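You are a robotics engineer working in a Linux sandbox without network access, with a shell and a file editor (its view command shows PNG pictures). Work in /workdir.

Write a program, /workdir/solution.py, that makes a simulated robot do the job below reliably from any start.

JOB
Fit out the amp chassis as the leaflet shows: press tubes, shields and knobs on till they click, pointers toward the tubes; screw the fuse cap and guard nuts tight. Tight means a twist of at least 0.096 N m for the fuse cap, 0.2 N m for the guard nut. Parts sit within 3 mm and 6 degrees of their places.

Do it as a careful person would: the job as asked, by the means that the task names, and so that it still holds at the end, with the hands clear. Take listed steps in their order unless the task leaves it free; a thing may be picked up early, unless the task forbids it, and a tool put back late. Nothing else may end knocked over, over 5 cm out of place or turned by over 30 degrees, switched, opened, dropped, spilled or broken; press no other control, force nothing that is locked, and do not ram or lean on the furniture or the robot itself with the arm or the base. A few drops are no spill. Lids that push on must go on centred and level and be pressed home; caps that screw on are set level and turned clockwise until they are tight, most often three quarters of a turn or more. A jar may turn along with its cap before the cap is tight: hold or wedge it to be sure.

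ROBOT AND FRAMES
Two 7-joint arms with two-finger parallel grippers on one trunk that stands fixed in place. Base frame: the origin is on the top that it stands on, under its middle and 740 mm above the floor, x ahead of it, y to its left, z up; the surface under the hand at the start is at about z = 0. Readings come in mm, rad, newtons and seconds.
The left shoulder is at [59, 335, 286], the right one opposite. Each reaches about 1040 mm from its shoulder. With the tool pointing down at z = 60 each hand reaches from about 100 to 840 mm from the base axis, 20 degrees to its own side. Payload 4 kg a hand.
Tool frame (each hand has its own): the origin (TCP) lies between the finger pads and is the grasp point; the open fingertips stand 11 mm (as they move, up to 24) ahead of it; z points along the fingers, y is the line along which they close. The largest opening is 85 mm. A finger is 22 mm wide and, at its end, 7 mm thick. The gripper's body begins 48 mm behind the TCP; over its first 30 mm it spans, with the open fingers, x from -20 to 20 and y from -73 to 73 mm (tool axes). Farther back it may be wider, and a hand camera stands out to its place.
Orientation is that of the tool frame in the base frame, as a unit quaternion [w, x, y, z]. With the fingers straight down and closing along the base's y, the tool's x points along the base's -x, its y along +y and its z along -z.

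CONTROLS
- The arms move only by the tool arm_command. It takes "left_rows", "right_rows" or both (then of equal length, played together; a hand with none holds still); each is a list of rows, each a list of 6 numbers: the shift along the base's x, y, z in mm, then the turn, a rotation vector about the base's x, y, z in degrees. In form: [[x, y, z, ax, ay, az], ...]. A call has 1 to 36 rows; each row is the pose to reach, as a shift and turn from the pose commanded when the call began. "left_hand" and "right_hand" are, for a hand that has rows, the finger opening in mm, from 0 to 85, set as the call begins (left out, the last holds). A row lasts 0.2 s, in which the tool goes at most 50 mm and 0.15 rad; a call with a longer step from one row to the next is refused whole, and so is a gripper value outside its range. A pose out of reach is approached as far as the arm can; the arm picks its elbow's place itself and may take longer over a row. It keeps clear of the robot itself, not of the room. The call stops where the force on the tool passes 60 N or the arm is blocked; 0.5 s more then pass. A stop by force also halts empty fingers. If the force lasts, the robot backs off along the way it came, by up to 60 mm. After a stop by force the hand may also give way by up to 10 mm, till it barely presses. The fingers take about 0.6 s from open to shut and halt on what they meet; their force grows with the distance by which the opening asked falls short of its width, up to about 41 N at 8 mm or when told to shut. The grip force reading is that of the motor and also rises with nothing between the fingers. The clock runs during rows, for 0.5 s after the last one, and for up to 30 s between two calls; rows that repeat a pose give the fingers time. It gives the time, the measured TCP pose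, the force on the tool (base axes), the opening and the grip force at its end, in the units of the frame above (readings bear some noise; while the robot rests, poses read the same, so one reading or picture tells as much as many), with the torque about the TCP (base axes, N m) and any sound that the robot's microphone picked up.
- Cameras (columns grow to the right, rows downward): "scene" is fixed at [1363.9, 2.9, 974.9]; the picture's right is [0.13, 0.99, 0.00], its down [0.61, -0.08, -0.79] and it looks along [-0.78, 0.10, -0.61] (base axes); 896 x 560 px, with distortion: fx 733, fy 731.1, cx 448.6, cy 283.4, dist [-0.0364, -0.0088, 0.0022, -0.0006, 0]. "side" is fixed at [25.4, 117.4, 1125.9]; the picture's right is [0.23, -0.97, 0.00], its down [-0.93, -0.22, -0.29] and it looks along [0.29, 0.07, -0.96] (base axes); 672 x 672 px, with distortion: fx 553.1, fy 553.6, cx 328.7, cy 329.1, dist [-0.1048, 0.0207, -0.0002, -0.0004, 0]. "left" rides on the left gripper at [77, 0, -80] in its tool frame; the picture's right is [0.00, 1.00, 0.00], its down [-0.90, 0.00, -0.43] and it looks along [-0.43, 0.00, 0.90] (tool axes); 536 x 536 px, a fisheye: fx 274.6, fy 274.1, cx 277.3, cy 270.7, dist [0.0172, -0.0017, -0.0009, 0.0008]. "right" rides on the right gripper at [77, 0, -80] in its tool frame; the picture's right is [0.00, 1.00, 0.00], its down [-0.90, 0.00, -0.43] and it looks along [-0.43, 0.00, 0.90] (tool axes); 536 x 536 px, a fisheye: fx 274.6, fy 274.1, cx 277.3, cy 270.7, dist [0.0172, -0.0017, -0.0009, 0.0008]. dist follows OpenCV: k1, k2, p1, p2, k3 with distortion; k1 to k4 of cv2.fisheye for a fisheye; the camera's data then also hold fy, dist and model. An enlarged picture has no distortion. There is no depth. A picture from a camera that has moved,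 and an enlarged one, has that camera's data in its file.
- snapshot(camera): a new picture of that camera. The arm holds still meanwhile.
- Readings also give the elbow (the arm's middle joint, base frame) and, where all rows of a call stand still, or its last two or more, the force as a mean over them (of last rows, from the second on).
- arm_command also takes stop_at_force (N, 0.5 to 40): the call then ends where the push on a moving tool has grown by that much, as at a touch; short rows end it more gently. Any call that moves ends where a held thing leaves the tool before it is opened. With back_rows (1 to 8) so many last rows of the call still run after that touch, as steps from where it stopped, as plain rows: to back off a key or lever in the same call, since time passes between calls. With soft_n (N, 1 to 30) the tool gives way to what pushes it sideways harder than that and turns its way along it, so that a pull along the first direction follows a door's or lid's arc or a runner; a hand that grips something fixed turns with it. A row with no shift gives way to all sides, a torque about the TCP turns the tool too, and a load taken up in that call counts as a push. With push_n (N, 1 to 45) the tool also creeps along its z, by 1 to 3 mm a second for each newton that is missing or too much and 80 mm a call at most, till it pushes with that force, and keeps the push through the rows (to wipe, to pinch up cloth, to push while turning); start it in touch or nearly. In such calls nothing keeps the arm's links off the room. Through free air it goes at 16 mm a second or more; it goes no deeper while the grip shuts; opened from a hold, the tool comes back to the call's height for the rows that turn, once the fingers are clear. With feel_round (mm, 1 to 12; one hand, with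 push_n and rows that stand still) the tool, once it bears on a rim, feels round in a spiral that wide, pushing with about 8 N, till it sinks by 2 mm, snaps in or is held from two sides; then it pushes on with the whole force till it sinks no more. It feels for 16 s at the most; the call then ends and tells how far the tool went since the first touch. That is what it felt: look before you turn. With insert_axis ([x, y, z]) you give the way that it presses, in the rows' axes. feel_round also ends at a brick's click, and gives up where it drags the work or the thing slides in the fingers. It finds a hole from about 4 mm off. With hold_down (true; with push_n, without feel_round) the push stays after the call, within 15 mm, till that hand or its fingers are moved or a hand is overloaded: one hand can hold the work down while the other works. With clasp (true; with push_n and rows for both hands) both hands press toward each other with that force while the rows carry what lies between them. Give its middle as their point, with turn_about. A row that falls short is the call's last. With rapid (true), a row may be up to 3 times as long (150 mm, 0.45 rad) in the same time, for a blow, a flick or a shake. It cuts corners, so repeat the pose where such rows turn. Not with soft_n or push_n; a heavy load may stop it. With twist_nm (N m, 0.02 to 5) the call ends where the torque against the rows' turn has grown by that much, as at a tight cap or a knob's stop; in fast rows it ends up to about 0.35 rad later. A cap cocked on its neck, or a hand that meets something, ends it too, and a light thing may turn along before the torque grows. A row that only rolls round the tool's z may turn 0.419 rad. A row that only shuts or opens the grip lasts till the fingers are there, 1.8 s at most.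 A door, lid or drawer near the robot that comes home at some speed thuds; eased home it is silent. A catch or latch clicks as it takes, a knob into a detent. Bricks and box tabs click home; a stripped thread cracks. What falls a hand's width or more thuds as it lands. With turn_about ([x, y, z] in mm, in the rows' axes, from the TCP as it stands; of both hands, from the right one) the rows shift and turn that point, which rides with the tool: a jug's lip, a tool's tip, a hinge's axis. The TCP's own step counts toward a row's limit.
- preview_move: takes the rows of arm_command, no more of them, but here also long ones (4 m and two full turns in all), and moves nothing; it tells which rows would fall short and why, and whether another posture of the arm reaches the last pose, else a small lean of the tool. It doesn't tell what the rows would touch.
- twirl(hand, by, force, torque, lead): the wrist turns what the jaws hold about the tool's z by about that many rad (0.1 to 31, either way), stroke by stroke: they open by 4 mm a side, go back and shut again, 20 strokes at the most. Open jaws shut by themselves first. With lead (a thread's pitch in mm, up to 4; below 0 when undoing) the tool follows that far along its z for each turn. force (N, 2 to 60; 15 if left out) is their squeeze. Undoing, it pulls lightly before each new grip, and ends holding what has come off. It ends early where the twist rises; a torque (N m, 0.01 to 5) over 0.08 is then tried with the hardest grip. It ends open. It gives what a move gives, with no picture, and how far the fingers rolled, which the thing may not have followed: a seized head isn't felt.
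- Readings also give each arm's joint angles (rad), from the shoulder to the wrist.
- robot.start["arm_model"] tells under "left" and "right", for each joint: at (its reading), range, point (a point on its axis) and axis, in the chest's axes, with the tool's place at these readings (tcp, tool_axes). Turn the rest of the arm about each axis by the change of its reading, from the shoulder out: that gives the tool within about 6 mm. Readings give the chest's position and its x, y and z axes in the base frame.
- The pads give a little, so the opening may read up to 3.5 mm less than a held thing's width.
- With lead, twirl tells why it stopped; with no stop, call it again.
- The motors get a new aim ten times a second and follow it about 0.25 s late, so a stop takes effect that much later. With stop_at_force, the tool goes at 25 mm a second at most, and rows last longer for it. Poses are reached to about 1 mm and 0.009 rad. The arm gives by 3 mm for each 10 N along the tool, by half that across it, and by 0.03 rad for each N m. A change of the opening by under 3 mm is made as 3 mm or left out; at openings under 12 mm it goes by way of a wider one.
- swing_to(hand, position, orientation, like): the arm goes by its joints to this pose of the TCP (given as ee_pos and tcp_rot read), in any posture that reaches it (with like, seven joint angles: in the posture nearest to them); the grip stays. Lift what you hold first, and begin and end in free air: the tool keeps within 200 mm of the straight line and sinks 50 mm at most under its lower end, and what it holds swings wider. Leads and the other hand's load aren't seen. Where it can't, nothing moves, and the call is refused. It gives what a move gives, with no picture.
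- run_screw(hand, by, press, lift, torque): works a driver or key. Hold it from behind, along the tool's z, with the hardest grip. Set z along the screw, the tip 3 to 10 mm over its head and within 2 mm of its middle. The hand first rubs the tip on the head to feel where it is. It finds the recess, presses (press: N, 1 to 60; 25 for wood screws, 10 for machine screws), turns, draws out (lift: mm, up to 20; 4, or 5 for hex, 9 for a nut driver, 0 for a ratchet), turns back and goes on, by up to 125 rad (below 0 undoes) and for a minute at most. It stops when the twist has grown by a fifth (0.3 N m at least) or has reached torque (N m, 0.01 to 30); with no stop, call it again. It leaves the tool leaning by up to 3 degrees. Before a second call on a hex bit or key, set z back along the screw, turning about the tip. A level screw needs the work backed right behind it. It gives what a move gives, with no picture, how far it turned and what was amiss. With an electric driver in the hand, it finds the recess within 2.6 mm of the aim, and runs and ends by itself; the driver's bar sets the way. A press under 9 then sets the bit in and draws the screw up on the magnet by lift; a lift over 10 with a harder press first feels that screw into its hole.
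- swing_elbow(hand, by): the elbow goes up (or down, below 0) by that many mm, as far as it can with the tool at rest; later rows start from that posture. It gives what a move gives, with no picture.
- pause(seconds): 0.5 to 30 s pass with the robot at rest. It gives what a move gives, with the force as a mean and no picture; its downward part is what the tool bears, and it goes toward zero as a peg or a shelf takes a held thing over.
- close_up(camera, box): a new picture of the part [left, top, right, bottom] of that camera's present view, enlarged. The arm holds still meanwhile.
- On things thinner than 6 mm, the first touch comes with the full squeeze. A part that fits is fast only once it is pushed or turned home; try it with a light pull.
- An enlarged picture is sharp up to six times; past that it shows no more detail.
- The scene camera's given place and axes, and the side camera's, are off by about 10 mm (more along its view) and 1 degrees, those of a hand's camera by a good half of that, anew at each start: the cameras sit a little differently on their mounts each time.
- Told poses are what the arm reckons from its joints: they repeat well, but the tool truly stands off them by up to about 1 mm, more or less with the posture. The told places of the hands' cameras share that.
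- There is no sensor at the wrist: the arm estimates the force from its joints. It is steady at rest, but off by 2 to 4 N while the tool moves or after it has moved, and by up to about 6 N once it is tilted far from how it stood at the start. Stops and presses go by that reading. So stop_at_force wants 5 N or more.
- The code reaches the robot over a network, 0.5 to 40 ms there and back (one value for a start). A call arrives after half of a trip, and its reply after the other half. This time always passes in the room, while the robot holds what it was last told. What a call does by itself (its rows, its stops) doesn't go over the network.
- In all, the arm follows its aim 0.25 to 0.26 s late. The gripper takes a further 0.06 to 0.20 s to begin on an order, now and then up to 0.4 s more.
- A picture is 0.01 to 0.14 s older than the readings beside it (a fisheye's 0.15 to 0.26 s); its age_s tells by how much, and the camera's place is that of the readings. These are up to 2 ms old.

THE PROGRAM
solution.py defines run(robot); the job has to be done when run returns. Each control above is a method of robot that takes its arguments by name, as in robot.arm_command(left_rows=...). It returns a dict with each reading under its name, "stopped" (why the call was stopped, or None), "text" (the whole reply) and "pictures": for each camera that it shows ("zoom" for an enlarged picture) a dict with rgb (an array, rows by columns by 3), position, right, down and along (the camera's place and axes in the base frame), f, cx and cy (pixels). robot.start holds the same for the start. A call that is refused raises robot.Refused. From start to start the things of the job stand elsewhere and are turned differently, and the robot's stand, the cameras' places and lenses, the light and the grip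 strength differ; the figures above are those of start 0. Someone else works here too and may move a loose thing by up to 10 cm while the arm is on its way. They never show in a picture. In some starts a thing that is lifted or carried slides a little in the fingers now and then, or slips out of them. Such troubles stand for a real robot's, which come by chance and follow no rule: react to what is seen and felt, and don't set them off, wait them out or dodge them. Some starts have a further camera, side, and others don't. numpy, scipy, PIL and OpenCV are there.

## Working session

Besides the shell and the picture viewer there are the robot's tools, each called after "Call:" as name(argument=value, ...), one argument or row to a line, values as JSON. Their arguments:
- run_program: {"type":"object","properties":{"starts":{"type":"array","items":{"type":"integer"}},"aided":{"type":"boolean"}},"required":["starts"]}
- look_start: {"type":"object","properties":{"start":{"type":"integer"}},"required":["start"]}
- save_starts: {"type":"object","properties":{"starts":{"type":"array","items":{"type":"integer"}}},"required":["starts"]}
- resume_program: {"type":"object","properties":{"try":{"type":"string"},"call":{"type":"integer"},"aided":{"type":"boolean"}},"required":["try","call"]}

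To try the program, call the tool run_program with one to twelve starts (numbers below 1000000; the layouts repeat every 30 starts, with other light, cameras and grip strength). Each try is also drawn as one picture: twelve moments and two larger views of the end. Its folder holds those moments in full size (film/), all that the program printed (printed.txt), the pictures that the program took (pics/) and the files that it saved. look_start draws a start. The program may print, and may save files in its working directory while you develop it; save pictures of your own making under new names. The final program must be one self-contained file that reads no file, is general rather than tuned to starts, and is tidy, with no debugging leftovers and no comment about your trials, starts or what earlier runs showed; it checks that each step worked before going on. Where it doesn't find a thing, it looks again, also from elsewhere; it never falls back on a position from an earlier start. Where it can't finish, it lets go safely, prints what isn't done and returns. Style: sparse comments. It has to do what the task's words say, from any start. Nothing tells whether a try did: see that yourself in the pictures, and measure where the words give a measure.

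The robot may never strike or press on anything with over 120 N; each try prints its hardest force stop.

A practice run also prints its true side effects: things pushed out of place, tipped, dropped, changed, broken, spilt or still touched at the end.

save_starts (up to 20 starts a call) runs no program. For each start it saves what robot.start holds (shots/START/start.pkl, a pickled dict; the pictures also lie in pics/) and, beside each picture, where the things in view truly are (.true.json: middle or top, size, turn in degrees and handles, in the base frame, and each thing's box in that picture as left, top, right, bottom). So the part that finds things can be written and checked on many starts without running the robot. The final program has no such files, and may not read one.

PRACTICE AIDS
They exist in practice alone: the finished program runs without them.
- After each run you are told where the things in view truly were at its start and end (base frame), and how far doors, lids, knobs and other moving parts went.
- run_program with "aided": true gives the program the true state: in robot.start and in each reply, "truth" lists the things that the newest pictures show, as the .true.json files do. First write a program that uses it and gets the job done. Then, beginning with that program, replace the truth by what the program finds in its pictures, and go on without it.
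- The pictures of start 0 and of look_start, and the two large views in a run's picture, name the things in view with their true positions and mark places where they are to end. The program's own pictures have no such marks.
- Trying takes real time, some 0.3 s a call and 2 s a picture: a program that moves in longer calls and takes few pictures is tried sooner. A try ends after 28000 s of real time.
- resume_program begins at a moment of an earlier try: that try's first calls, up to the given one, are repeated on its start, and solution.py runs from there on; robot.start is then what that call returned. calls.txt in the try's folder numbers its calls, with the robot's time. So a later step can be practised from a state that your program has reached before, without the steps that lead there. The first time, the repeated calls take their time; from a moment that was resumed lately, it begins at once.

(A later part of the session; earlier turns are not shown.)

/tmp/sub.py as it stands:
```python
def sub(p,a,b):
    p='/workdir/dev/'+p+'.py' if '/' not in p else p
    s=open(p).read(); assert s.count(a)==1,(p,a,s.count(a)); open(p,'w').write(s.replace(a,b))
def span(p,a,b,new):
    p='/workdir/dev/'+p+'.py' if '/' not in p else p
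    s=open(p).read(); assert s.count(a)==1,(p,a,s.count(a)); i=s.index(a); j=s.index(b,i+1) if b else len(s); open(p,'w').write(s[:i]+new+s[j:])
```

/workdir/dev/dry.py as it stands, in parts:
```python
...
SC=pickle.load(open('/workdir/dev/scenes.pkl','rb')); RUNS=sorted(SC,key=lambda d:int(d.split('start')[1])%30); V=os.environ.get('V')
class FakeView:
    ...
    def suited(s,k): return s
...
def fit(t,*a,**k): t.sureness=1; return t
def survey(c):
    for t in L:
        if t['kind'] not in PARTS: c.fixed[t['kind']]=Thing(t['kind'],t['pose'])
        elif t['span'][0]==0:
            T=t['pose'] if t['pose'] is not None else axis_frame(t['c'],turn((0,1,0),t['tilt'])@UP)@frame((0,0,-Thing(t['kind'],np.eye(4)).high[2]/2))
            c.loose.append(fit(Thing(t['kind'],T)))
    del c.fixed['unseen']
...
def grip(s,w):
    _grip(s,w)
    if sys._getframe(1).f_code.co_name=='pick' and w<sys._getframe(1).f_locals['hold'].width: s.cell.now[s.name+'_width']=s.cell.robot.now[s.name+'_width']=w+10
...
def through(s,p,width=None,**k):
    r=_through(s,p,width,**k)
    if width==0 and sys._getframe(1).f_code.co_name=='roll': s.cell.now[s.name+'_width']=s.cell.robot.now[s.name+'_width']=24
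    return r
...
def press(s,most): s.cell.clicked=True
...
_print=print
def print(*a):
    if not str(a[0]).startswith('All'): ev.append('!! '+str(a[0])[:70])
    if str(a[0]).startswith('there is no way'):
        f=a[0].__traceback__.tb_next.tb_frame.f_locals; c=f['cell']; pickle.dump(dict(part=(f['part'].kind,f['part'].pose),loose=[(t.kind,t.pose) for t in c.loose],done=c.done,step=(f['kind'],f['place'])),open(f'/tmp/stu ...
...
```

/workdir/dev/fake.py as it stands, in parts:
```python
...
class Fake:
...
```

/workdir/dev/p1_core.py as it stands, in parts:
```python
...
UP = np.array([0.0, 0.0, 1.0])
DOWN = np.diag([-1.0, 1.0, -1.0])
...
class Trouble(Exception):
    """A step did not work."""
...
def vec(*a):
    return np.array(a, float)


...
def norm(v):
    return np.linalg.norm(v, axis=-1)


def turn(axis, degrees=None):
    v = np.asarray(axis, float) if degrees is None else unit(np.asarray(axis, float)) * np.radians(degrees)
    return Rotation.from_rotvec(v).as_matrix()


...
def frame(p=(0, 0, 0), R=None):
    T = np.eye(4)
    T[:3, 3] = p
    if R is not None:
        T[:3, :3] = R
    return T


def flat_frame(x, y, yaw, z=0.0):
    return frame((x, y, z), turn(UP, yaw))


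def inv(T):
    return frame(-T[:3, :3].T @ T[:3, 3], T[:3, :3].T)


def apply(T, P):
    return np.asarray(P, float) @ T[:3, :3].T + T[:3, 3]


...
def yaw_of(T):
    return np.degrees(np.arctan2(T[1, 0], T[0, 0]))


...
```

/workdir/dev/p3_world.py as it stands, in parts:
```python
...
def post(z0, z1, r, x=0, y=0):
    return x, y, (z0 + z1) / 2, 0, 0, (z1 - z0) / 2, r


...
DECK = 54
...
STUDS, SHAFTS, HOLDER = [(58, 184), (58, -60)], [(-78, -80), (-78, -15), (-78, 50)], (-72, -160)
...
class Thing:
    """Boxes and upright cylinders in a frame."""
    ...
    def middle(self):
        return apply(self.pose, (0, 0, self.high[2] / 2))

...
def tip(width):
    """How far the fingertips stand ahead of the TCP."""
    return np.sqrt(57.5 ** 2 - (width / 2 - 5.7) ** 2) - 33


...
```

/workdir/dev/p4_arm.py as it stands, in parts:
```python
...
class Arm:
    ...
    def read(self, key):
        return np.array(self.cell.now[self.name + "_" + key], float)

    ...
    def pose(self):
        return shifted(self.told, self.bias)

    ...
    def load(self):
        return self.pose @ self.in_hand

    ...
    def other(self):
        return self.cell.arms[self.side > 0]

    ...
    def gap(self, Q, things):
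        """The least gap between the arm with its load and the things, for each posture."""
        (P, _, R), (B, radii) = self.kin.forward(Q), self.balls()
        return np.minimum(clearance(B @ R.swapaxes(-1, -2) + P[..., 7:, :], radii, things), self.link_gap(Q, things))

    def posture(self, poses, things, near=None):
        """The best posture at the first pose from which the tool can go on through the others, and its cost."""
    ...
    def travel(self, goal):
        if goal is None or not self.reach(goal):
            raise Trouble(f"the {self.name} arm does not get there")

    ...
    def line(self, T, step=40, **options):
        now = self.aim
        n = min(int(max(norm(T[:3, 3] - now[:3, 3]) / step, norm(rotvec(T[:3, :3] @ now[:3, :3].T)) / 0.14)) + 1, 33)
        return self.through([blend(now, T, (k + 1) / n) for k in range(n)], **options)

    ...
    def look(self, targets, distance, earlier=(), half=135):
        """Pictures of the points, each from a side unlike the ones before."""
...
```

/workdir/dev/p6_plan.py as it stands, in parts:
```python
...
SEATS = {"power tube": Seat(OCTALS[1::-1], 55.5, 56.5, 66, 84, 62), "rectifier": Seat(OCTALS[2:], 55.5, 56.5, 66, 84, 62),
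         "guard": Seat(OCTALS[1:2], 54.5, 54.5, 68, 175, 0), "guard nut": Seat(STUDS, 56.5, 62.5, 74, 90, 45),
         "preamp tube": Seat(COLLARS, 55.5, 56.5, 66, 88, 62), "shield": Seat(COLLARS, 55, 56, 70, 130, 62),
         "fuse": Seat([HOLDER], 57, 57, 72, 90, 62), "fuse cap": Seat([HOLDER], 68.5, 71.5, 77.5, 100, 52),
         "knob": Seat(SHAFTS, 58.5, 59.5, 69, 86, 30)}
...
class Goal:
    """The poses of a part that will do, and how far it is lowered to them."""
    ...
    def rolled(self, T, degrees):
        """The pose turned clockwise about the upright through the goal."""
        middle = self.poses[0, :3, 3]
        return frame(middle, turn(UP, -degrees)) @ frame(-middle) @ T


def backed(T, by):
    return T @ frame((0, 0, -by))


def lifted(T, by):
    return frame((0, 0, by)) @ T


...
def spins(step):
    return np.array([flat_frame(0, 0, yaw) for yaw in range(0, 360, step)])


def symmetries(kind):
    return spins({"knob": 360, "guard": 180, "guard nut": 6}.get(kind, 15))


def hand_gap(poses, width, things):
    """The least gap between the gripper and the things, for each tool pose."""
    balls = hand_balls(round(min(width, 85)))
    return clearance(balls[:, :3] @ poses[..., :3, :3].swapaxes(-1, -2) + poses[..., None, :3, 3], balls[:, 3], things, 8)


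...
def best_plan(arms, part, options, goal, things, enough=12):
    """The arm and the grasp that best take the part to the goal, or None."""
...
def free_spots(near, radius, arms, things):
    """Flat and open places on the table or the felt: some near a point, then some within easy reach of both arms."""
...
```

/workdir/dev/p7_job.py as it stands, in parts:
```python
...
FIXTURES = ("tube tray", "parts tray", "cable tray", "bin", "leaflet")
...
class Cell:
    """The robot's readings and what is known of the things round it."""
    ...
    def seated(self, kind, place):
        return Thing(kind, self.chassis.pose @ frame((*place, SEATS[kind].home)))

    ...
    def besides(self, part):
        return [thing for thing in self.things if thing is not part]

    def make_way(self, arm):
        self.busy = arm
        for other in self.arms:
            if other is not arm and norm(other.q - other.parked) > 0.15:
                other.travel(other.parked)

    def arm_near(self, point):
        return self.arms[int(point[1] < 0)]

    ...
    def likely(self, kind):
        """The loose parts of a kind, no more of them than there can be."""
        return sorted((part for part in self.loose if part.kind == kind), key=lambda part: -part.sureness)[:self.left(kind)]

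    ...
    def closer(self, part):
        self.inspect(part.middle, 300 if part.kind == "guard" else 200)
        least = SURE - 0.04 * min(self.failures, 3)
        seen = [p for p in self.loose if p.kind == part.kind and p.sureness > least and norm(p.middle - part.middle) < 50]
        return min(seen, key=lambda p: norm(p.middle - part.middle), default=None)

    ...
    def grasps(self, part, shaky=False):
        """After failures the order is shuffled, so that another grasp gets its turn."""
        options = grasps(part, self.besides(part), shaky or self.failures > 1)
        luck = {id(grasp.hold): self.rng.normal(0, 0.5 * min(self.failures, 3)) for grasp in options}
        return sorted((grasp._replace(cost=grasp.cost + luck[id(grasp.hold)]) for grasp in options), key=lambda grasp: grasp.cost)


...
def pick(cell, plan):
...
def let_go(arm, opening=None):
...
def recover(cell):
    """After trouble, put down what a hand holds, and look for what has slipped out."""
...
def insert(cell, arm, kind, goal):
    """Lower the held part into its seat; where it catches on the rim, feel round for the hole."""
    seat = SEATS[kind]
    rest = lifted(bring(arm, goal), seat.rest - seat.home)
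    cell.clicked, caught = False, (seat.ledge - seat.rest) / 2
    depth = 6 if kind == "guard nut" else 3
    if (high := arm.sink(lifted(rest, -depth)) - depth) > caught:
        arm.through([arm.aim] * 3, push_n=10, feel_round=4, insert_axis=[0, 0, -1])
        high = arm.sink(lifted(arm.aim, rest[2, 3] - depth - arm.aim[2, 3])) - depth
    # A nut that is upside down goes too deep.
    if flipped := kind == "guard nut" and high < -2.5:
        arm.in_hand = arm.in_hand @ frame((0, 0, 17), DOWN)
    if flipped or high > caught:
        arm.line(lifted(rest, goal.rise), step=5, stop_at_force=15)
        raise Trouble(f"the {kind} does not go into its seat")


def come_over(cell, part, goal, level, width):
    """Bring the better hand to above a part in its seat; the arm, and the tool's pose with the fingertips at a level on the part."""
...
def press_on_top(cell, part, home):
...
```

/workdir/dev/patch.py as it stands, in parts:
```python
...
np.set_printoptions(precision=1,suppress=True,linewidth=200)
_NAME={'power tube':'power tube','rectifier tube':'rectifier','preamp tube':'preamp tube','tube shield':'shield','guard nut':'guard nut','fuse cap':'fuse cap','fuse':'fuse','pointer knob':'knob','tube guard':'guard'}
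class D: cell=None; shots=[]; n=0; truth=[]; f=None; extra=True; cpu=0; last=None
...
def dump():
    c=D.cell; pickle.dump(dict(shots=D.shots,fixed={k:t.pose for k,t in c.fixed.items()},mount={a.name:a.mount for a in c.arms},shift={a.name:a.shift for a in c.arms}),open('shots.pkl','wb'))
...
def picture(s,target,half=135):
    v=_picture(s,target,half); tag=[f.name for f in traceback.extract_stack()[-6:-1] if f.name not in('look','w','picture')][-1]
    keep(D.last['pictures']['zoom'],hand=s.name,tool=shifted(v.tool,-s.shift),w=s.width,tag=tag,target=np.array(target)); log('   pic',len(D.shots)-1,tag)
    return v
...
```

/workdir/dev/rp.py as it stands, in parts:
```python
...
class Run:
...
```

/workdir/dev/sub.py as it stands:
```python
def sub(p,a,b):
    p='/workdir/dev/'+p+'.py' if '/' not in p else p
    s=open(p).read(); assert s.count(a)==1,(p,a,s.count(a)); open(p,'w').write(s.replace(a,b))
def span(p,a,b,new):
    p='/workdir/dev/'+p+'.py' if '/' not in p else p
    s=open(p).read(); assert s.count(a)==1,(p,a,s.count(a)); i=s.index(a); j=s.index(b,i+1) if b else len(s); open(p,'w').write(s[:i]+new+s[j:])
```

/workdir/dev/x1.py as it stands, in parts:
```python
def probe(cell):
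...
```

```bash
cd /workdir; cat > dev/x2.py <<'EOF'
D.extra=False
def tr(kind): return [t for t in D.truth if _NAME.get(t['name'])==kind]
def knob_state(cell,home,tag):
    V=cell.arm_near(home.middle).look([home.middle]*3,200); V=[v.suited('knob') for v in V]
    P=[fit(Thing('knob',home.pose@flat_frame(0,0,y)),V,vec(1,1,4,.01,.01,1),reaches=(6,5,4,3,3)) for y in range(0,360,30)]; p=max(P,key=lambda p:p.sureness); off=inv(home.pose)@p.pose
    log('X',tag,'yaw',round(yaw_of(off),1),'z',round(off[2,3],1),f's{p.sureness:.2f}',[(t['centre'],t['yaw']) for t in tr('knob')]); return p
def knob_test(cell,place,offset,pull):
    seat,home=SEATS['knob'],cell.seated('knob',place); c=np.array(tr('knob')[0]['centre'])
    goal=Goal(home.pose@flat_frame(0,0,offset)@symmetries('knob'),seat.over-seat.home,seat.slant)
    for part in [p for p in cell.likely('knob') if norm(p.middle-c)>15 and p.middle[2]<40]:
        if (part:=cell.closer(part)) and (plan:=best_plan(cell.arms,part,cell.grasps(part),goal,cell.besides(part))): break
    else: return log('X no plan')
    pick(cell,plan); insert(cell,plan.arm,'knob',goal); plan.arm.press(28); log('X pressed',offset,cell.clicked,plan.arm.load[2,3]); let_go(plan.arm)
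    if not cell.clicked:
        try: press_on_top(cell,part,home)
        except Trouble: pass
        log('X top',offset,cell.clicked)
    p=knob_state(cell,home,f'after {offset}'); y=yaw_of(inv(home.pose)@p.pose); part.pose=p.pose
    arm,tool=come_over(cell,part,Goal(home.pose@flat_frame(0,0,y)@spins(180),30),13.5,11.2); arm.line(tool,step=3,stop_at_force=8); arm.grip(0); o=[]
    G=Goal(home.pose[None]); cell.clicked=False
    for k in range(1,5):
        by=np.clip(y,-60,60)*k/4; arm.line(G.rolled(tool,by)); o.append(f"{by:.0f}:{arm.read('ft_torque')[2]:.2f} w{arm.width}")
        if abs(arm.read('ft_torque')[2])>.5: break
    log('X turned',o,cell.clicked)
    if pull:
        o=[]
        for k in range(8): arm.line(lifted(arm.aim,2),step=1); o.append(f"{arm.pose[2,3]-tool[2,3]:.1f}:{arm.read('force')[2]:.0f} w{arm.width}")
        log('X pulled',o); arm.line(lifted(arm.aim,-14),step=2,stop_at_force=8)
    let_go(arm,24); knob_state(cell,home,'end')
def blind(cell,kind,k):
    t=tr(kind)[k]; c=np.array(t['centre'],float); cell.loose=[p for p in cell.loose if norm(p.middle-c)>14 and getattr(p,'tag',None)!=(kind,k)]; th=cell.things; w=30 if kind=='fuse' and t['tilt']<20 else 50
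    T=np.array([frame(c+UP*(tip(20)+dz),turn(UP,y)@DOWN) for dz in (-7,-4,-1.5,2,6) for y in range(0,360,15)]); gap=np.minimum(hand_gap(T,w,th),hand_gap(T,15,th)+.5)
    arm=cell.arm_near(c)
    for i in np.argsort(np.arange(len(T))//24+cell.rng.random(len(T)))[:]:
        if gap[i]>1.5 and (q:=arm.posture([backed(T[i],60),T[i]],th+arm.other.aside)[0]) is not None: break
    else: raise Trouble('no blind grasp')
    cell.make_way(arm); arm.grip(w); arm.travel(q); arm.picture(c,80); arm.line(T[i],step=4,stop_at_force=8); arm.grip(0); got=arm.width>2.5; arm.line(backed(arm.aim,60),step=12)
    if not got: raise Trouble('blind miss')
    return arm
def drop(cell,arm,zone):
    rng,th=cell.rng,cell.things
    for _ in range(200):
        R=turn(UP,rng.uniform(0,360))@turn(np.r_[rng.normal(size=2),0],rng.uniform(35,72))@DOWN; T=frame(zone+np.r_[rng.uniform(-45,45,2),rng.uniform(25,60)]-R[:,2]*18,R)
        if hand_gap(T[None],50,th)[0]>7 and (q:=arm.posture([T],th+arm.other.aside)[0]) is not None and np.abs(q-arm.q).max()<1.6: break
    else: raise Trouble('no drop')
    arm.travel(q); arm.through([arm.aim]*6,50)
def note(cell,kind,k):
    t=tr(kind)[k]; p=Thing(kind,frame(np.array(t['centre'])-UP*8),[post(0,20,16)]); p.tag=kind,k; p.sureness=1; cell.loose.append(p); log('X lies',kind,t['centre'],t['tilt'],t['yaw']); return np.array(t['centre'],float)
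def run(robot):
    cell=Cell(robot); cell.rng=rng=np.random.default_rng(int(abs(cell.arms[0].lens['f'])*1000))
    try:
        cell.survey(); offs=[(9,180),(20,-90),(45,-14)][rng.integers(3)]
        for place,offset,pull in zip(SHAFTS[::2],offs,(0,1)):
            try: recover(cell); knob_test(cell,place,offset,pull)
            except Trouble as e: print(e)
        try: recover(cell)
        except Trouble as e: print(e)
        series=[('knob',0),('guard nut',0),('knob',0),('fuse cap',0),('guard nut',1),('knob',0),('fuse',0)]; bad=collections.Counter()
        for n in range(60):
            if cell.now['t']>2500: break
            if n%7==0:
                ch=cell.chassis; probe=Thing('knob',frame(ch.middle+np.r_[rng.uniform(-150,150),rng.uniform(-420,200),0])); S=free_spots(probe.middle,35,cell.arms,cell.things)
                zone=apply(ch.pose,(-55,rng.uniform(-10,120),DECK)) if n==14 else S[rng.integers(3)]
            kind,k=series[n%7]
            if bad[kind,k]>1: continue
            try:
                arm=blind(cell,kind,k); drop(cell,arm,zone)
            except Trouble as e: print(e); bad[kind,k]+=1
            try:
                c=note(cell,kind,k); arm=cell.arm_near(c)
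                if c[2]>-20: V=arm.look([c]*2,200); arm.look([c],rng.choice([170,200,300]),V)
            except Trouble as e: print(e)
    except Exception: log(traceback.format_exc())
    dump()
EOF
cat > /tmp/t1.py <<'EOF'
import sys; sys.argv=['x']
exec(open('/workdir/dev/dry.py').read())
class D: extra=0
_NAME={'guard nut':'guard nut','fuse cap':'fuse cap','fuse':'fuse','pointer knob':'knob'}
log=_print; dump=lambda:None
exec(open('/workdir/dev/x2.py').read().replace('>2500','>900').replace('arm.width>2.5','True'))
n=21; L=SC[RUNS[n]]; r=Fake(n); D.truth=r.start['truth']; run(r); _print(ev,r.now['t'])
EOF
time python3 /tmp/t1.py 2>&1 | cut -c1-220 | tail -32
```

```text
X pressed 20 True 60.499999999987
X after 20 yaw 0.0 z 0.0 s1.00 [([246.0, -339.0, 19.0], 109.0)]
X turned ['0:0.00 w0.0', '0:0.00 w0.0', '0:0.00 w0.0', '0:0.00 w0.0'] False
X end yaw 0.0 z 0.0 s1.00 [([246.0, -339.0, 19.0], 109.0)]
X no plan
X lies knob [246.0, -339.0, 19.0] 0 109.0
X lies guard nut [335.0, -267.0, 10.0] 40 -135.0
X lies knob [246.0, -339.0, 19.0] 0 109.0
X lies fuse cap [437.0, -252.0, 12.0] 90 3.0
X lies guard nut [506.0, -346.0, 15.0] 0 15.0
X lies fuse [395.0, -305.0, 24.0] 0 -90.0
X lies guard nut [335.0, -267.0, 10.0] 40 -135.0
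X lies fuse cap [437.0, -252.0, 12.0] 90 3.0
X lies guard nut [506.0, -346.0, 15.0] 0 15.0
X lies fuse [395.0, -305.0, 24.0] 0 -90.0
X lies guard nut [335.0, -267.0, 10.0] 40 -135.0
X lies fuse cap [437.0, -252.0, 12.0] 90 3.0
X lies guard nut [506.0, -346.0, 15.0] 0 15.0
X lies fuse [395.0, -305.0, 24.0] 0 -90.0
X lies guard nut [335.0, -267.0, 10.0] 40 -135.0
X lies fuse cap [437.0, -252.0, 12.0] 90 3.0
X lies guard nut [506.0, -346.0, 15.0] 0 15.0
X lies fuse [395.0, -305.0, 24.0] 0 -90.0
X lies guard nut [335.0, -267.0, 10.0] 40 -135.0
X lies fuse cap [437.0, -252.0, 12.0] 90 3.0
X lies guard nut [506.0, -346.0, 15.0] 0 15.0
['!! no blind grasp', '!! no blind grasp'] 920.487948491012
real	0m14.268s
user	0m13.799s
sys	0m0.184s
```

```bash
cd /workdir; cat > /tmp/ed.py <<'EOF'
exec(open('/workdir/dev/sub.py').read())
sub('x2','''    arm=cell.arm_near(c)
    for i in np.argsort(np.arange(len(T))//24+cell.rng.random(len(T)))[:]:
''','''    arm=cell.arm_near(c)
    for arm,i in itertools.product((arm,arm.other),np.argsort(np.arange(len(T))//24+cell.rng.random(len(T)))):
''')
sub('x2','for _ in range(200):','for n in range(600):')
sub('x2','<1.6: break','<1.4+n/100: break')
sub('x2','rng.uniform(35,72)','rng.uniform(35-n/20,72)')
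EOF
python3 /tmp/ed.py; python3 /tmp/t1.py 2>&1 | cut -c1-220 | tail -3; python3 dev/build.py net2.pkl 8 dev x2.py; grep -c "def knob_test" solution.py
```

```text
X lies fuse [395.0, -305.0, 24.0] 0 -90.0
X lies knob [246.0, -339.0, 19.0] 0 109.0
[] 950.7608355837541
79150 170291
1
```

Call:
run_program(
  starts=[200,202,204,205,207,208,210,213,215,218],
  aided=true,
)

```text
start 200: the program ran to its end; ended at 886 s after 414 calls; force stops 1, the hardest at 60 N; side effects: none; picture: runs/020_start200/film.png
truly, at the start (base frame, mm): amp chassis middle [340.0, -171.0, 66.0], turned -92.0 degrees; tube guard middle [365.0, -582.0, 66.0], turned 0.0 degrees; fuse middle [395.0, -455.0, 24.0], turned -90.0 degrees; rectifier tube middle [417.0, 315.0, 27.0], turned -178.0 degrees; power tube middle [338.0, 279.0, 16.0], turned -110.0 degrees; power tube middle [491.0, 104.0, 16.0], turned 8.0 degrees; guard nut middle [516.0, -520.0, 11.0], turned 163.0 degrees; guard nut middle [523.0, -445.0, 7.0], turned 158.0 degrees; preamp tube middle [493.0, 187.0, 10.0], turned -174.0 degrees; preamp tube middle [325.0, 165.0, 47.0], turned -90.0 degrees; preamp tube middle [325.0, 100.0, 47.0], turned -90.0 degrees; tube shield middle [78.0, 201.0, 16.0], turned 172.0 degrees; tube shield middle [112.0, 155.0, 16.0], turned 172.0 degrees; tube shield middle [188.0, 55.0, 16.0], turned -17.0 degrees; fuse cap middle [453.0, -511.0, 20.0], turned 20.0 degrees; pointer knob middle [206.0, -421.0, 13.0], turned 62.0 degrees
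truly, at the end (base frame, mm):

start 202: the program ran to its end; ended at 767 s after 360 calls; force stops 0; side effects: amp fuse cap on the floor; picture: runs/020_start202/film.png
truly, at the start (base frame, mm): amp chassis middle [333.0, -192.0, 66.0], turned -90.0 degrees; tube guard middle [365.0, -582.0, 66.0], turned 0.0 degrees; fuse middle [395.0, -455.0, 24.0], turned -90.0 degrees; rectifier tube middle [398.0, 154.0, 62.0], turned -90.0 degrees; power tube middle [398.0, 219.0, 57.0], turned -90.0 degrees; power tube middle [518.0, 95.0, 16.0], turned 154.0 degrees; guard nut middle [436.0, -457.0, 15.0], turned -67.0 degrees; guard nut middle [509.0, -510.0, 15.0], turned -141.0 degrees; preamp tube middle [359.0, 267.0, 10.0], turned -100.0 degrees; preamp tube middle [535.0, 219.0, 10.0], turned 11.0 degrees; preamp tube middle [352.0, 33.0, 10.0], turned -100.0 degrees; tube shield middle [62.0, 190.0, 16.0], turned 6.0 degrees; tube shield middle [245.0, 144.0, 24.0], turned -42.0 degrees; tube shield middle [259.0, 73.0, 24.0], turned 18.0 degrees; fuse cap middle [539.0, -439.0, 12.0], turned 94.0 degrees; pointer knob middle [169.0, -425.0, 11.0], turned 32.0 degrees
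truly, at the end (base frame, mm): amp chassis middle [335.0, -192.0, 66.0], turned -90.0 degrees; tube guard middle [365.0, -582.0, 66.0], turned 0.0 degrees; fuse middle [389.0, -439.0, 11.0], turned -111.0 degrees; rectifier tube middle [398.0, 154.0, 62.0], turned -90.0 degrees; power tube middle [398.0, 219.0, 57.0], turned -90.0 degrees; power tube middle [518.0, 95.0, 16.0], turned 154.0 degrees; guard nut middle [348.0, -440.0, 15.0], turned 124.0 degrees; guard nut middle [311.0, -217.0, 61.0], turned 166.0 degrees; preamp tube middle [359.0, 267.0, 10.0], turned -100.0 degrees; preamp tube middle [535.0, 219.0, 10.0], turned 11.0 degrees; preamp tube middle [352.0, 33.0, 10.0], turned -100.0 degrees; tube shield middle [62.0, 190.0, 16.0], turned 6.0 degrees; tube shield middle [245.0, 144.0, 24.0], turned -42.0 degrees; tube shield middle [259.0, 73.0, 24.0], turned 18.0 degrees; fuse cap middle [-247.0, -894.0, -725.0], turned -154.0 degrees; pointer knob middle [169.0, -425.0, 11.0], turned 32.0 degrees

start 204: the program ran to its end; ended at 1859 s after 780 calls; force stops 1, the hardest at 66 N; side effects: none; picture: runs/020_start204/film.png
truly, at the start (base frame, mm): amp chassis middle [253.0, 154.0, 66.0], turned -90.0 degrees; tube guard middle [315.0, -232.0, 66.0], turned 0.0 degrees; fuse middle [345.0, -105.0, 24.0], turned -90.0 degrees; rectifier tube middle [407.0, 529.0, 17.0], turned 1.0 degrees; power tube middle [342.0, 580.0, 57.0], turned -90.0 degrees; power tube middle [342.0, 450.0, 57.0], turned -90.0 degrees; guard nut middle [446.0, -137.0, 15.0], turned -10.0 degrees; guard nut middle [469.0, -182.0, 10.0], turned -93.0 degrees; preamp tube middle [409.0, 402.0, 10.0], turned 2.0 degrees; preamp tube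 middle [273.0, 628.0, 10.0], turned 94.0 degrees; preamp tube middle [275.0, 450.0, 47.0], turned -90.0 degrees; tube shield middle [66.0, 584.0, 16.0], turned 109.0 degrees; tube shield middle [33.0, 490.0, 16.0], turned 162.0 degrees; tube shield middle [78.0, 412.0, 16.0], turned 23.0 degrees; fuse cap middle [397.0, -100.0, 20.0], turned -76.0 degrees; pointer knob middle [156.0, -89.0, 13.0], turned 65.0 degrees
truly, at the end (base frame, mm):

start 205: the program ran to its end; ended at 1056 s after 480 calls; force stops 0; side effects: none; picture: runs/020_start205/film.png
truly, at the start (base frame, mm): amp chassis middle [325.0, 70.0, 66.0], turned -90.0 degrees; tube guard middle [369.0, -343.0, 66.0], turned -1.0 degrees; fuse middle [401.0, -217.0, 24.0], turned -91.0 degrees; rectifier tube middle [510.0, 403.0, 17.0], turned 171.0 degrees; power tube middle [433.0, 503.0, 24.0], turned -170.0 degrees; power tube middle [413.0, 297.0, 51.0], turned 77.0 degrees; guard nut middle [467.0, -165.0, 7.0], turned -61.0 degrees; guard nut middle [514.0, -179.0, 8.0], turned 26.0 degrees; preamp tube middle [325.0, 480.0, 47.0], turned -90.0 degrees; preamp tube middle [325.0, 415.0, 47.0], turned -90.0 degrees; preamp tube middle [325.0, 350.0, 47.0], turned -90.0 degrees; tube shield middle [278.0, 512.0, 24.0], turned 4.0 degrees; tube shield middle [207.0, 416.0, 21.0], turned -119.0 degrees; tube shield middle [227.0, 337.0, 24.0], turned 76.0 degrees; fuse cap middle [452.0, -263.0, 20.0], turned 77.0 degrees; pointer knob middle [194.0, -244.0, 11.0], turned 132.0 degrees
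truly, at the end (base frame, mm): amp chassis middle [325.0, 70.0, 66.0], turned -90.0 degrees; tube guard middle [367.0, -349.0, 66.0], turned -1.0 degrees; fuse middle [519.0, -226.0, 9.0], turned 105.0 degrees; rectifier tube middle [510.0, 403.0, 17.0], turned 171.0 degrees; power tube middle [433.0, 503.0, 24.0], turned -170.0 degrees; power tube middle [413.0, 297.0, 51.0], turned 76.0 degrees; guard nut middle [511.0, -205.0, 15.0], turned -155.0 degrees; guard nut middle [166.0, -270.0, 7.0], turned 95.0 degrees; preamp tube middle [325.0, 480.0, 47.0], turned -90.0 degrees; preamp tube middle [325.0, 415.0, 47.0], turned -90.0 degrees; preamp tube middle [325.0, 350.0, 47.0], turned -90.0 degrees; tube shield middle [278.0, 512.0, 24.0], turned 4.0 degrees; tube shield middle [207.0, 416.0, 21.0], turned -119.0 degrees; tube shield middle [227.0, 337.0, 24.0], turned 76.0 degrees; fuse cap middle [161.0, -315.0, 12.0], turned -135.0 degrees; pointer knob middle [159.0, -247.0, 11.0], turned -144.0 degrees

start 207: the program ran to its end; ended at 1361 s after 543 calls; force stops 1, the hardest at 60 N; side effects: none; picture: runs/020_start207/film.png
truly, at the start (base frame, mm): amp chassis middle [332.0, -93.0, 66.0], turned 88.0 degrees; tube guard middle [375.0, -495.0, 66.0], turned 1.0 degrees; fuse middle [403.0, -368.0, 24.0], turned -89.0 degrees; rectifier tube middle [472.0, 231.0, 20.0], turned 94.0 degrees; power tube middle [437.0, 381.0, 26.0], turned -129.0 degrees; power tube middle [482.0, 294.0, 16.0], turned -15.0 degrees; guard nut middle [468.0, -367.0, 15.0], turned -89.0 degrees; guard nut middle [395.0, -441.0, 15.0], turned -98.0 degrees; preamp tube middle [396.0, 383.0, 10.0], turned 88.0 degrees; preamp tube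 middle [433.0, 144.0, 10.0], turned -51.0 degrees; preamp tube middle [347.0, 135.0, 10.0], turned -64.0 degrees; tube shield middle [159.0, 307.0, 16.0], turned 39.0 degrees; tube shield middle [192.0, 250.0, 20.0], turned -124.0 degrees; tube shield middle [272.0, 182.0, 24.0], turned 169.0 degrees; fuse cap middle [545.0, -424.0, 12.0], turned -95.0 degrees; pointer knob middle [172.0, -327.0, 11.0], turned -138.0 degrees
truly, at the end (base frame, mm):

start 208: the program ran to its end; ended at 2397 s after 967 calls; force stops 0; side effects: merch bin tipped; merch bin was pushed out of place; merch bin was dropped, not set down; picture: runs/020_start208/film.png
truly, at the start (base frame, mm): amp chassis middle [332.0, -67.0, 66.0], turned -89.0 degrees; tube guard middle [365.0, -482.0, 66.0], turned 0.0 degrees; fuse middle [395.0, -355.0, 24.0], turned -90.0 degrees; rectifier tube middle [392.0, 265.0, 62.0], turned -90.0 degrees; power tube middle [405.0, 422.0, 27.0], turned -175.0 degrees; power tube middle [487.0, 190.0, 16.0], turned -47.0 degrees; guard nut middle [486.0, -326.0, 15.0], turned -33.0 degrees; guard nut middle [524.0, -422.0, 7.0], turned -176.0 degrees; preamp tube middle [325.0, 330.0, 47.0], turned -90.0 degrees; preamp tube middle [325.0, 265.0, 47.0], turned -90.0 degrees; preamp tube middle [466.0, 217.0, 10.0], turned -49.0 degrees; tube shield middle [175.0, 325.0, 16.0], turned 18.0 degrees; tube shield middle [255.0, 265.0, 39.0], turned -90.0 degrees; tube shield middle [279.0, 215.0, 24.0], turned -10.0 degrees; fuse cap middle [478.0, -396.0, 20.0], turned -77.0 degrees; pointer knob middle [307.0, -329.0, 19.0], turned -50.0 degrees
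truly, at the end (base frame, mm): amp chassis middle [331.0, -67.0, 66.0], turned -89.0 degrees; tube guard middle [365.0, -482.0, 66.0], turned 0.0 degrees; fuse middle [545.0, 286.0, 3.0], turned 45.0 degrees; rectifier tube middle [392.0, 265.0, 62.0], turned -90.0 degrees; power tube middle [405.0, 422.0, 27.0], turned -175.0 degrees; power tube middle [487.0, 190.0, 16.0], turned -47.0 degrees; guard nut middle [99.0, -160.0, 7.0], turned -1.0 degrees; guard nut middle [77.0, -114.0, 7.0], turned -157.0 degrees; preamp tube middle [325.0, 330.0, 47.0], turned -90.0 degrees; preamp tube middle [325.0, 265.0, 47.0], turned -90.0 degrees; preamp tube middle [466.0, 217.0, 10.0], turned -49.0 degrees; tube shield middle [175.0, 325.0, 16.0], turned 18.0 degrees; tube shield middle [255.0, 265.0, 39.0], turned -90.0 degrees; tube shield middle [279.0, 215.0, 24.0], turned -10.0 degrees; fuse cap middle [529.0, -280.0, 12.0], turned 94.0 degrees; pointer knob middle [468.0, -277.0, 11.0], turned -108.0 degrees

start 210: the program ran to its end; ended at 1572 s after 627 calls; force stops 0; side effects: none; picture: runs/020_start210/film.png
truly, at the start (base frame, mm): amp chassis middle [325.0, 70.0, 66.0], turned -90.0 degrees; tube guard middle [334.0, -336.0, 66.0], turned 179.0 degrees; fuse middle [395.0, -205.0, 24.0], turned -90.0 degrees; rectifier tube middle [392.0, 415.0, 62.0], turned -90.0 degrees; power tube middle [353.0, 530.0, 16.0], turned 84.0 degrees; power tube middle [561.0, 459.0, 16.0], turned -36.0 degrees; guard nut middle [494.0, -211.0, 15.0], turned 113.0 degrees; guard nut middle [471.0, -281.0, 15.0], turned -169.0 degrees; preamp tube middle [469.0, 346.0, 10.0], turned -24.0 degrees; preamp tube middle [452.0, 450.0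, 15.0], turned -72.0 degrees; preamp tube middle [353.0, 292.0, 10.0], turned -88.0 degrees; tube shield middle [110.0, 495.0, 16.0], turned 150.0 degrees; tube shield middle [255.0, 415.0, 39.0], turned -90.0 degrees; tube shield middle [166.0, 367.0, 16.0], turned 79.0 degrees; fuse cap middle [381.0, -233.0, 20.0], turned -90.0 degrees; pointer knob middle [232.0, -202.0, 19.0], turned -73.0 degrees
truly, at the end (base frame, mm): amp chassis middle [325.0, 70.0, 66.0], turned -90.0 degrees; tube guard middle [334.0, -336.0, 66.0], turned 179.0 degrees; fuse middle [160.0, -109.0, 3.0], turned -82.0 degrees; rectifier tube middle [392.0, 415.0, 62.0], turned -90.0 degrees; power tube middle [353.0, 530.0, 16.0], turned 84.0 degrees; power tube middle [561.0, 459.0, 16.0], turned -36.0 degrees; guard nut middle [108.0, 221.0, 7.0], turned 169.0 degrees; guard nut middle [170.0, -79.0, 7.0], turned 35.0 degrees; preamp tube middle [469.0, 346.0, 10.0], turned -24.0 degrees; preamp tube middle [452.0, 450.0, 15.0], turned -72.0 degrees; preamp tube middle [353.0, 292.0, 10.0], turned -88.0 degrees; tube shield middle [110.0, 495.0, 16.0], turned 150.0 degrees; tube shield middle [255.0, 415.0, 39.0], turned -90.0 degrees; tube shield middle [166.0, 367.0, 16.0], turned 79.0 degrees; fuse cap middle [122.0, -337.0, 12.0], turned 37.0 degrees; pointer knob middle [131.0, -138.0, 11.0], turned -130.0 degrees

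start 213: the program ran to its end; ended at 589 s after 249 calls; force stops 0; side effects: none; picture: runs/020_start213/film.png
truly, at the start (base frame, mm): amp chassis middle [321.0, -36.0, 66.0], turned -88.0 degrees; tube guard middle [365.0, -432.0, 66.0], turned 0.0 degrees; fuse middle [395.0, -305.0, 24.0], turned -90.0 degrees; rectifier tube middle [465.0, 332.0, 20.0], turned -21.0 degrees; power tube middle [464.0, 390.0, 19.0], turned -29.0 degrees; power tube middle [392.0, 250.0, 57.0], turned -90.0 degrees; guard nut middle [463.0, -262.0, 7.0], turned -87.0 degrees; guard nut middle [519.0, -270.0, 8.0], turned -116.0 degrees; preamp tube middle [521.0, 221.0, 10.0], turned -40.0 degrees; preamp tube middle [342.0, 196.0, 10.0], turned -104.0 degrees; preamp tube middle [388.0, 431.0, 10.0], turned 89.0 degrees; tube shield middle [238.0, 401.0, 24.0], turned 11.0 degrees; tube shield middle [255.0, 315.0, 39.0], turned -90.0 degrees; tube shield middle [239.0, 251.0, 24.0], turned -58.0 degrees; fuse cap middle [386.0, -336.0, 20.0], turned -161.0 degrees; pointer knob middle [207.0, -308.0, 11.0], turned -175.0 degrees
truly, at the end (base frame, mm):

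start 215: the program ran to its end; ended at 1650 s after 675 calls; force stops 0; side effects: none; picture: runs/020_start215/film.png
truly, at the start (base frame, mm): amp chassis middle [329.0, 13.0, 66.0], turned -91.0 degrees; tube guard middle [374.0, -390.0, 66.0], turned 0.0 degrees; fuse middle [405.0, -263.0, 24.0], turned -90.0 degrees; rectifier tube middle [398.0, 362.0, 62.0], turned -91.0 degrees; power tube middle [432.0, 473.0, 24.0], turned -153.0 degrees; power tube middle [397.0, 297.0, 57.0], turned -91.0 degrees; guard nut middle [502.0, -322.0, 15.0], turned 159.0 degrees; guard nut middle [450.0, -338.0, 15.0], turned -67.0 degrees; preamp tube middle [285.0, 260.0, 17.0], turned -153.0 degrees; preamp tube middle [518.0, 293.0, 10.0], turned -35.0 degrees; preamp tube middle [330.0, 299.0, 47.0], turned -91.0 degrees; tube shield middle [288.0, 441.0, 24.0], turned 171.0 degrees; tube shield middle [241.0, 372.0, 24.0], turned -52.0 degrees; tube shield middle [230.0, 267.0, 24.0], turned 154.0 degrees; fuse cap middle [423.0, -292.0, 20.0], turned 175.0 degrees; pointer knob middle [244.0, -304.0, 19.0], turned -72.0 degrees
truly, at the end (base frame, mm):

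start 218: the program ran to its end; ended at 588 s after 249 calls; force stops 0; side effects: none; picture: runs/020_start218/film.png
truly, at the start (base frame, mm): amp chassis middle [325.0, 20.0, 66.0], turned -90.0 degrees; tube guard middle [365.0, -382.0, 66.0], turned 0.0 degrees; fuse middle [395.0, -255.0, 24.0], turned -90.0 degrees; rectifier tube middle [444.0, 397.0, 30.0], turned -139.0 degrees; power tube middle [432.0, 465.0, 23.0], turned -160.0 degrees; power tube middle [472.0, 305.0, 16.0], turned -15.0 degrees; guard nut middle [524.0, -298.0, 7.0], turned 173.0 degrees; guard nut middle [422.0, -317.0, 15.0], turned 175.0 degrees; preamp tube middle [239.0, 482.0, 10.0], turned 85.0 degrees; preamp tube middle [325.0, 365.0, 47.0], turned -90.0 degrees; preamp tube middle [385.0, 252.0, 10.0], turned 82.0 degrees; tube shield middle [122.0, 434.0, 16.0], turned -102.0 degrees; tube shield middle [177.0, 363.0, 16.0], turned 180.0 degrees; tube shield middle [191.0, 297.0, 20.0], turned -179.0 degrees; fuse cap middle [386.0, -203.0, 12.0], turned -2.0 degrees; pointer knob middle [293.0, -269.0, 19.0], turned 27.0 degrees
truly, at the end (base frame, mm):
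```

```bash
cd /workdir; for r in runs/020_*; do echo "$r pics $(ls $r/im | wc -l) drops $(grep -c 'X lies' $r/log.txt)"; grep -E 'X (pressed|top|after|turned|pulled|end|no)' $r/log.txt | cut -c1-170 | sed 's/\[(\[.*//' ; grep '!!' $r/log.txt | cut -d' ' -f4- | sort | uniq -c | tr '\n' ';'; echo; tail -n 2 $r/log.txt | grep -v '^$' | cut -c1-140; done
```

```text
runs/020_start200 pics 120 drops 16
122 269 X pressed 45 True 58.58718742037976
130 282 X after 45 yaw 45.6 z -1.8 s0.36 
135 292 X turned ['11:0.50 w13.2', '23:1.14 w15.5'] False
143 304 X end yaw 45.8 z -1.0 s0.28 
169 360 X pressed -14 True 57.99810560620932
177 372 X after -14 yaw -14.0 z -1.0 s0.46 
183 381 X turned ['-3:-0.32 w12.5', '-7:-0.56 w12.8'] False
191 390 X pulled ['-0.2:-4 w12.8', '-0.2:-10 w12.8', '-0.2:-16 w12.8', '7.9:0 w12.5', '9.9:0 w12.5', '12.0:-0 w12.5', '14.2:-1 w12.5', '16.1:-1 w12.5']
200 405 X end yaw -9.7 z 1.9 s0.37 
      6 blind miss;      3 no blind grasp;
IndexError: list index out of range
runs/020_start202 pics 108 drops 16
113 265 X pressed 20 True 58.204806015624065
121 279 X after 20 yaw 21.2 z 0.8 s0.48 
126 286 X turned ['5:0.35 w12.3', '11:0.59 w13.2'] False
134 299 X end yaw 21.5 z 1.1 s0.37 
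156 345 X pressed -90 True 58.400142883913844
164 359 X after -90 yaw -91.8 z 0.9 s0.38 
169 370 X turned ['-15:-0.72 w13.6'] False
177 378 X pulled ['1.3:-1 w13.6', '1.3:-7 w14.1', '1.4:-13 w14.1', '1.4:-18 w14.1', '9.8:-2 w12.3', '12.0:-2 w12.3', '14.0:-3 w12.3', '15.8:-2 w12.3']
186 392 X end yaw -77.3 z 2.7 s0.37 
      4 blind miss;      6 no blind grasp;
359 767    swing r run look [ 342.8 -162.2  259. ] d [0.5 0.6 1.1] F [ 2.2 -2.3 -2.8] Mz-0.49 w0.0  
360 767    pic 107 run
runs/020_start204 pics 176 drops 31
124 299 X pressed 45 True 58.40340955759496
132 312 X after 45 yaw 45.0 z 1.4 s0.36 
136 319 X turned ['11:0.53 w13.6'] False
144 333 X end yaw 46.1 z 1.2 s0.38 
183 418 X pressed -14 True 57.7981309423672
194 448 X after -14 yaw -13.6 z 0.9 s0.50 
204 475 X turned ['-3:-0.43 w12.4', '-7:-0.58 w12.8'] False
212 484 X pulled ['3.2:2 w12.8', '3.3:-2 w12.8', '3.3:-8 w12.8', '3.3:-12 w12.8', '3.4:-16 w12.8', '3.4:-20 w12.8', '14.4:0 w12.4', '16.4:-1 w12.4']
224 516 X end yaw -9.6 z 2.3 s0.53 
      2 blind miss;      4 no blind grasp;
IndexError: list index out of range
runs/020_start205 pics 133 drops 21
115 258 X pressed 9 False 59.86757152744952
129 276 X top 9 True
136 288 X after 9 yaw 10.1 z 1.0 s0.44 
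144 298 X turned ['3:0.16 w12.5', '5:0.30 w12.5', '8:0.45 w12.8', '10:0.47 w13.1'] False
153 315 X end yaw 9.5 z 1.9 s0.36 
177 369 X pressed 180 True 59.47376528580322
189 402 X after 180 yaw -179.0 z -0.1 s0.40 
194 412 X turned ['-15:-0.76 w14.1'] False
202 421 X pulled ['0.3:-2 w14.1', '0.3:-7 w14.1', '0.3:-13 w14.1', '7.6:1 w12.5', '9.7:2 w12.5', '11.8:2 w12.5', '13.9:1 w12.5', '15.8:1 w12.5']
211 436 X end yaw -160.6 z 2.0 s0.37 
     10 no blind grasp;
479 1056    swing r run look [ 190.6 -293.8  165.9] d [ 0.1 -0.2 -0.3] F [ 1.2 -0.3 -0.2] Mz0.00 w50.4  
480 1056    pic 132 run
runs/020_start207 pics 141 drops 25
117 274 X pressed 20 True 58.09938701310835
126 291 X after 20 yaw 21.4 z 0.3 s0.32 
132 300 X turned ['5:0.43 w12.3', '11:0.67 w13.1'] False
142 321 X end yaw 21.2 z 0.3 s0.43 
142 321 X no plan
      1 blind miss;      5 no blind grasp;
IndexError: list index out of range
runs/020_start208 pics 213 drops 39
132 286 X pressed 20 True 58.194296254344295
143 313 X after 20 yaw 20.1 z 1.8 s0.53 
148 322 X turned ['5:0.64 w12.2'] False
156 335 X end yaw 22.2 z 0.1 s0.32 
187 394 X pressed -90 False 51.31216150329082
201 411 X top -90 True
208 424 X after -90 yaw -92.9 z 2.6 s0.37 
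214 436 X turned ['-15:-0.47 w13.6', '-30:-1.42 w17.7'] False
222 445 X pulled ['0.2:-3 w17.7', '0.2:-8 w17.7', '0.2:-13 w18.0', '0.4:-18 w18.0', '10.3:1 w12.2', '12.2:-2 w12.2', '13.8:-2 w12.2', '15.7:0 w12.2']
231 460 X end yaw -68.7 z 0.9 s0.37 
      2 blind miss;      5 no blind grasp;
950 2397    swing r run look [ 150.  -123.1  204.4] d [0.4 0.1 0.5] F [-2.3 -0.3 -0.4] Mz0.21 w50.3  
951 2397    pic 212 run
runs/020_start210 pics 149 drops 25
121 287 X pressed 9 True 58.401369611266375
130 302 X after 9 yaw 8.5 z -0.1 s0.42 
137 311 X turned ['2:-0.11 w12.6', '4:0.24 w12.6', '6:0.34 w12.9', '9:0.45 w13.3'] False
146 329 X end yaw 10.5 z -0.6 s0.36 
      6 blind miss;      4 no blind grasp;      1 the fingers missed the knob;
625 1572    swing l run look [153.7 200.6 107.1] d [-0.3  0.1  0. ] F [ 1.7 -2.3 -1. ] Mz-0.05 w50.3  
626 1572    pic 148 run
runs/020_start213 pics 73 drops 5
125 288 X pressed 20 True 58.00004858722139
136 318 X after 20 yaw 20.4 z -1.8 s0.41 
142 327 X turned ['5:0.37 w12.4', '10:0.52 w13.3'] False
150 340 X end yaw 22.1 z -1.6 s0.32 
      1 the fingers missed the knob;
IndexError: list index out of range
runs/020_start215 pics 149 drops 24
119 285 X pressed 20 True 58.59855543735431
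127 299 X after 20 yaw 21.5 z 1.1 s0.36 
132 309 X turned ['5:0.29 w12.3', '11:0.60 w12.8'] False
140 321 X end yaw 21.1 z -0.3 s0.36 
168 379 X pressed -90 False 59.60016187087509
180 395 X top -90 True
186 406 X after -90 yaw -94.2 z 1.4 s0.32 
193 422 X turned ['-15:-0.45 w13.6', '-30:-1.19 w17.2'] False
201 431 X pulled ['-0.4:-4 w17.2', '-0.4:-9 w17.6', '-0.4:-14 w17.6', '8.2:-0 w12.3', '10.1:-1 w12.3', '12.0:-0 w12.3', '14.0:-1 w12.3', '16.0:-1 w12.3']
210 448 X end yaw -59.9 z 0.8 s0.35 
      2 blind miss;      3 no blind grasp;
IndexError: list index out of range
runs/020_start218 pics 65 drops 3
154 362 X pressed -90 True 58.221263167157474
163 382 X after -90 yaw -90.7 z -0.2 s0.32 
167 390 X turned ['-15:-0.65 w14.1'] False
175 399 X pulled ['2.4:2 w14.1', '2.4:-3 w14.1', '2.4:-8 w14.1', '2.4:-13 w14.1', '10.4:2 w12.3', '10.9:0 w12.3', '13.3:2 w12.3', '16.2:0 w12.3']
184 419 X end yaw -76.2 z 0.9 s0.39 
      1 the fingers missed the knob;
IndexError: list index out of range
```

```bash
cd /workdir; for s in 200 204 207; do grep -n -B3 -E 'stopped.*(60|passed|exceed)' runs/020_start$s/log.txt | cut -c1-230 | head -8; echo; done; python3 - <<'EOF'
exec(open('/workdir/dev/rp.py').read())
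import pickle
F=pickle.load(open('/workdir/dev/fix.pkl','rb'))
for s in (200,202,204,205,207,208,210,213,215,218):
    R=Run(f'020_start{s}'); pt=R.fixed['parts tray'][:2,3]; print(s,'bin rel',R.fixed['bin'][:2,3]-pt if 'bin' in R.fixed else None,'bin' in R.fixed and round(yaw_of(R.fixed['bin'])),'tray',pt,[k for k in FIXTURES if k not in R.fixed])
EOF
```

```text
416-364 761    swing r run blind [ 608.2 -523.8   84.9] d [ 0.2  0.2 -0.9] F [0.  0.1 0.6] Mz-0.06 w50.0  
417-365 761    pic 108 blind
418-366 765    arm_c r run blind [ 608.3 -524.1   25.3] d [ 0.3 -0.1 -0.5] F [ 2.  -0.3  2.1] Mz0.06 w50.0  
419:367 766    arm_c r blind grip [ 608.8 -524.3   25.7] d [ 0.8 -0.3 -0.1] F [1.3 0.7 0.4] Mz-0.20 w0.0 stopped in row 1 (right hand): the force on the tool passed its limit at 60 N (the readings are from after the stop); the com

314-277 664    swing l run blind [123.2  64.3  87.2] d [ 0.2  0.3 -0.1] F [-1.2 -0.1  3.2] Mz0.08 w50.0  
315-278 664    pic 67 blind
316-279 668    arm_c l run blind [122.6  64.2  27.6] d [-0.4  0.2  0.3] F [-1.3  0.5  2.2] Mz0.21 w50.0  
317:280 669    arm_c l blind grip [123.7  65.1  31.8] d [0.7 1.1 4.5] F [-1.1  0.2  7.8] Mz0.02 w24.8 stopped in row 1 (left hand): the force on the tool passed its limit at 66 N (the readings are from after the stop); the command

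121-102 248    pic 42 pick
122-103 249    arm_c r knob_test pick [ 361.6 -371.2   90.2] d [-0.2  0.1 -0.4] F [ 0.5 -0.1  1.4] Mz0.05 w25.6  
123-104 253    arm_c r knob_test pick [ 362.  -371.2   45.3] d [ 0.2  0.1 -0.3] F [-0.3  0.7  1.4] Mz0.10 w25.6  
124:105 254    arm_c r pick grip [ 362.  -371.3   48.1] d [ 0.2 -0.   2.5] F [-0.3 -1.5  6.2] Mz0.06 w12.3 stopped in row 1 (right hand): the force on the tool passed its limit at 60 N (the readings are from after the stop); the c

200 bin rel [-213.5 1178.2] 66 tray [ 366.2 -520.1] []
202 bin rel [  75.  -192.1] 0 tray [ 363.7 -520. ] []
204 bin rel [ 237.6 -548.5] -60 tray [ 314.4 -171.5] []
205 bin rel [ 118.3 -936.4] 0 tray [322.3 475.1] []
207 bin rel [  65.8 -180.6] 0 tray [ 374.7 -433.4] []
208 bin rel [ 349.4 -456.3] -52 tray [ 364.7 -419.5] []
210 bin rel [ 390.9 -323.7] 40 tray [ 365.1 -270.3] []
213 bin rel [ -36.3 1187.8] 10 tray [ 366.3 -371.8] []
215 bin rel [  65.5 -185.2] 0 tray [ 373.9 -326.7] []
218 bin rel [  75.4 -192.1] 0 tray [ 364.1 -319.8] []
```

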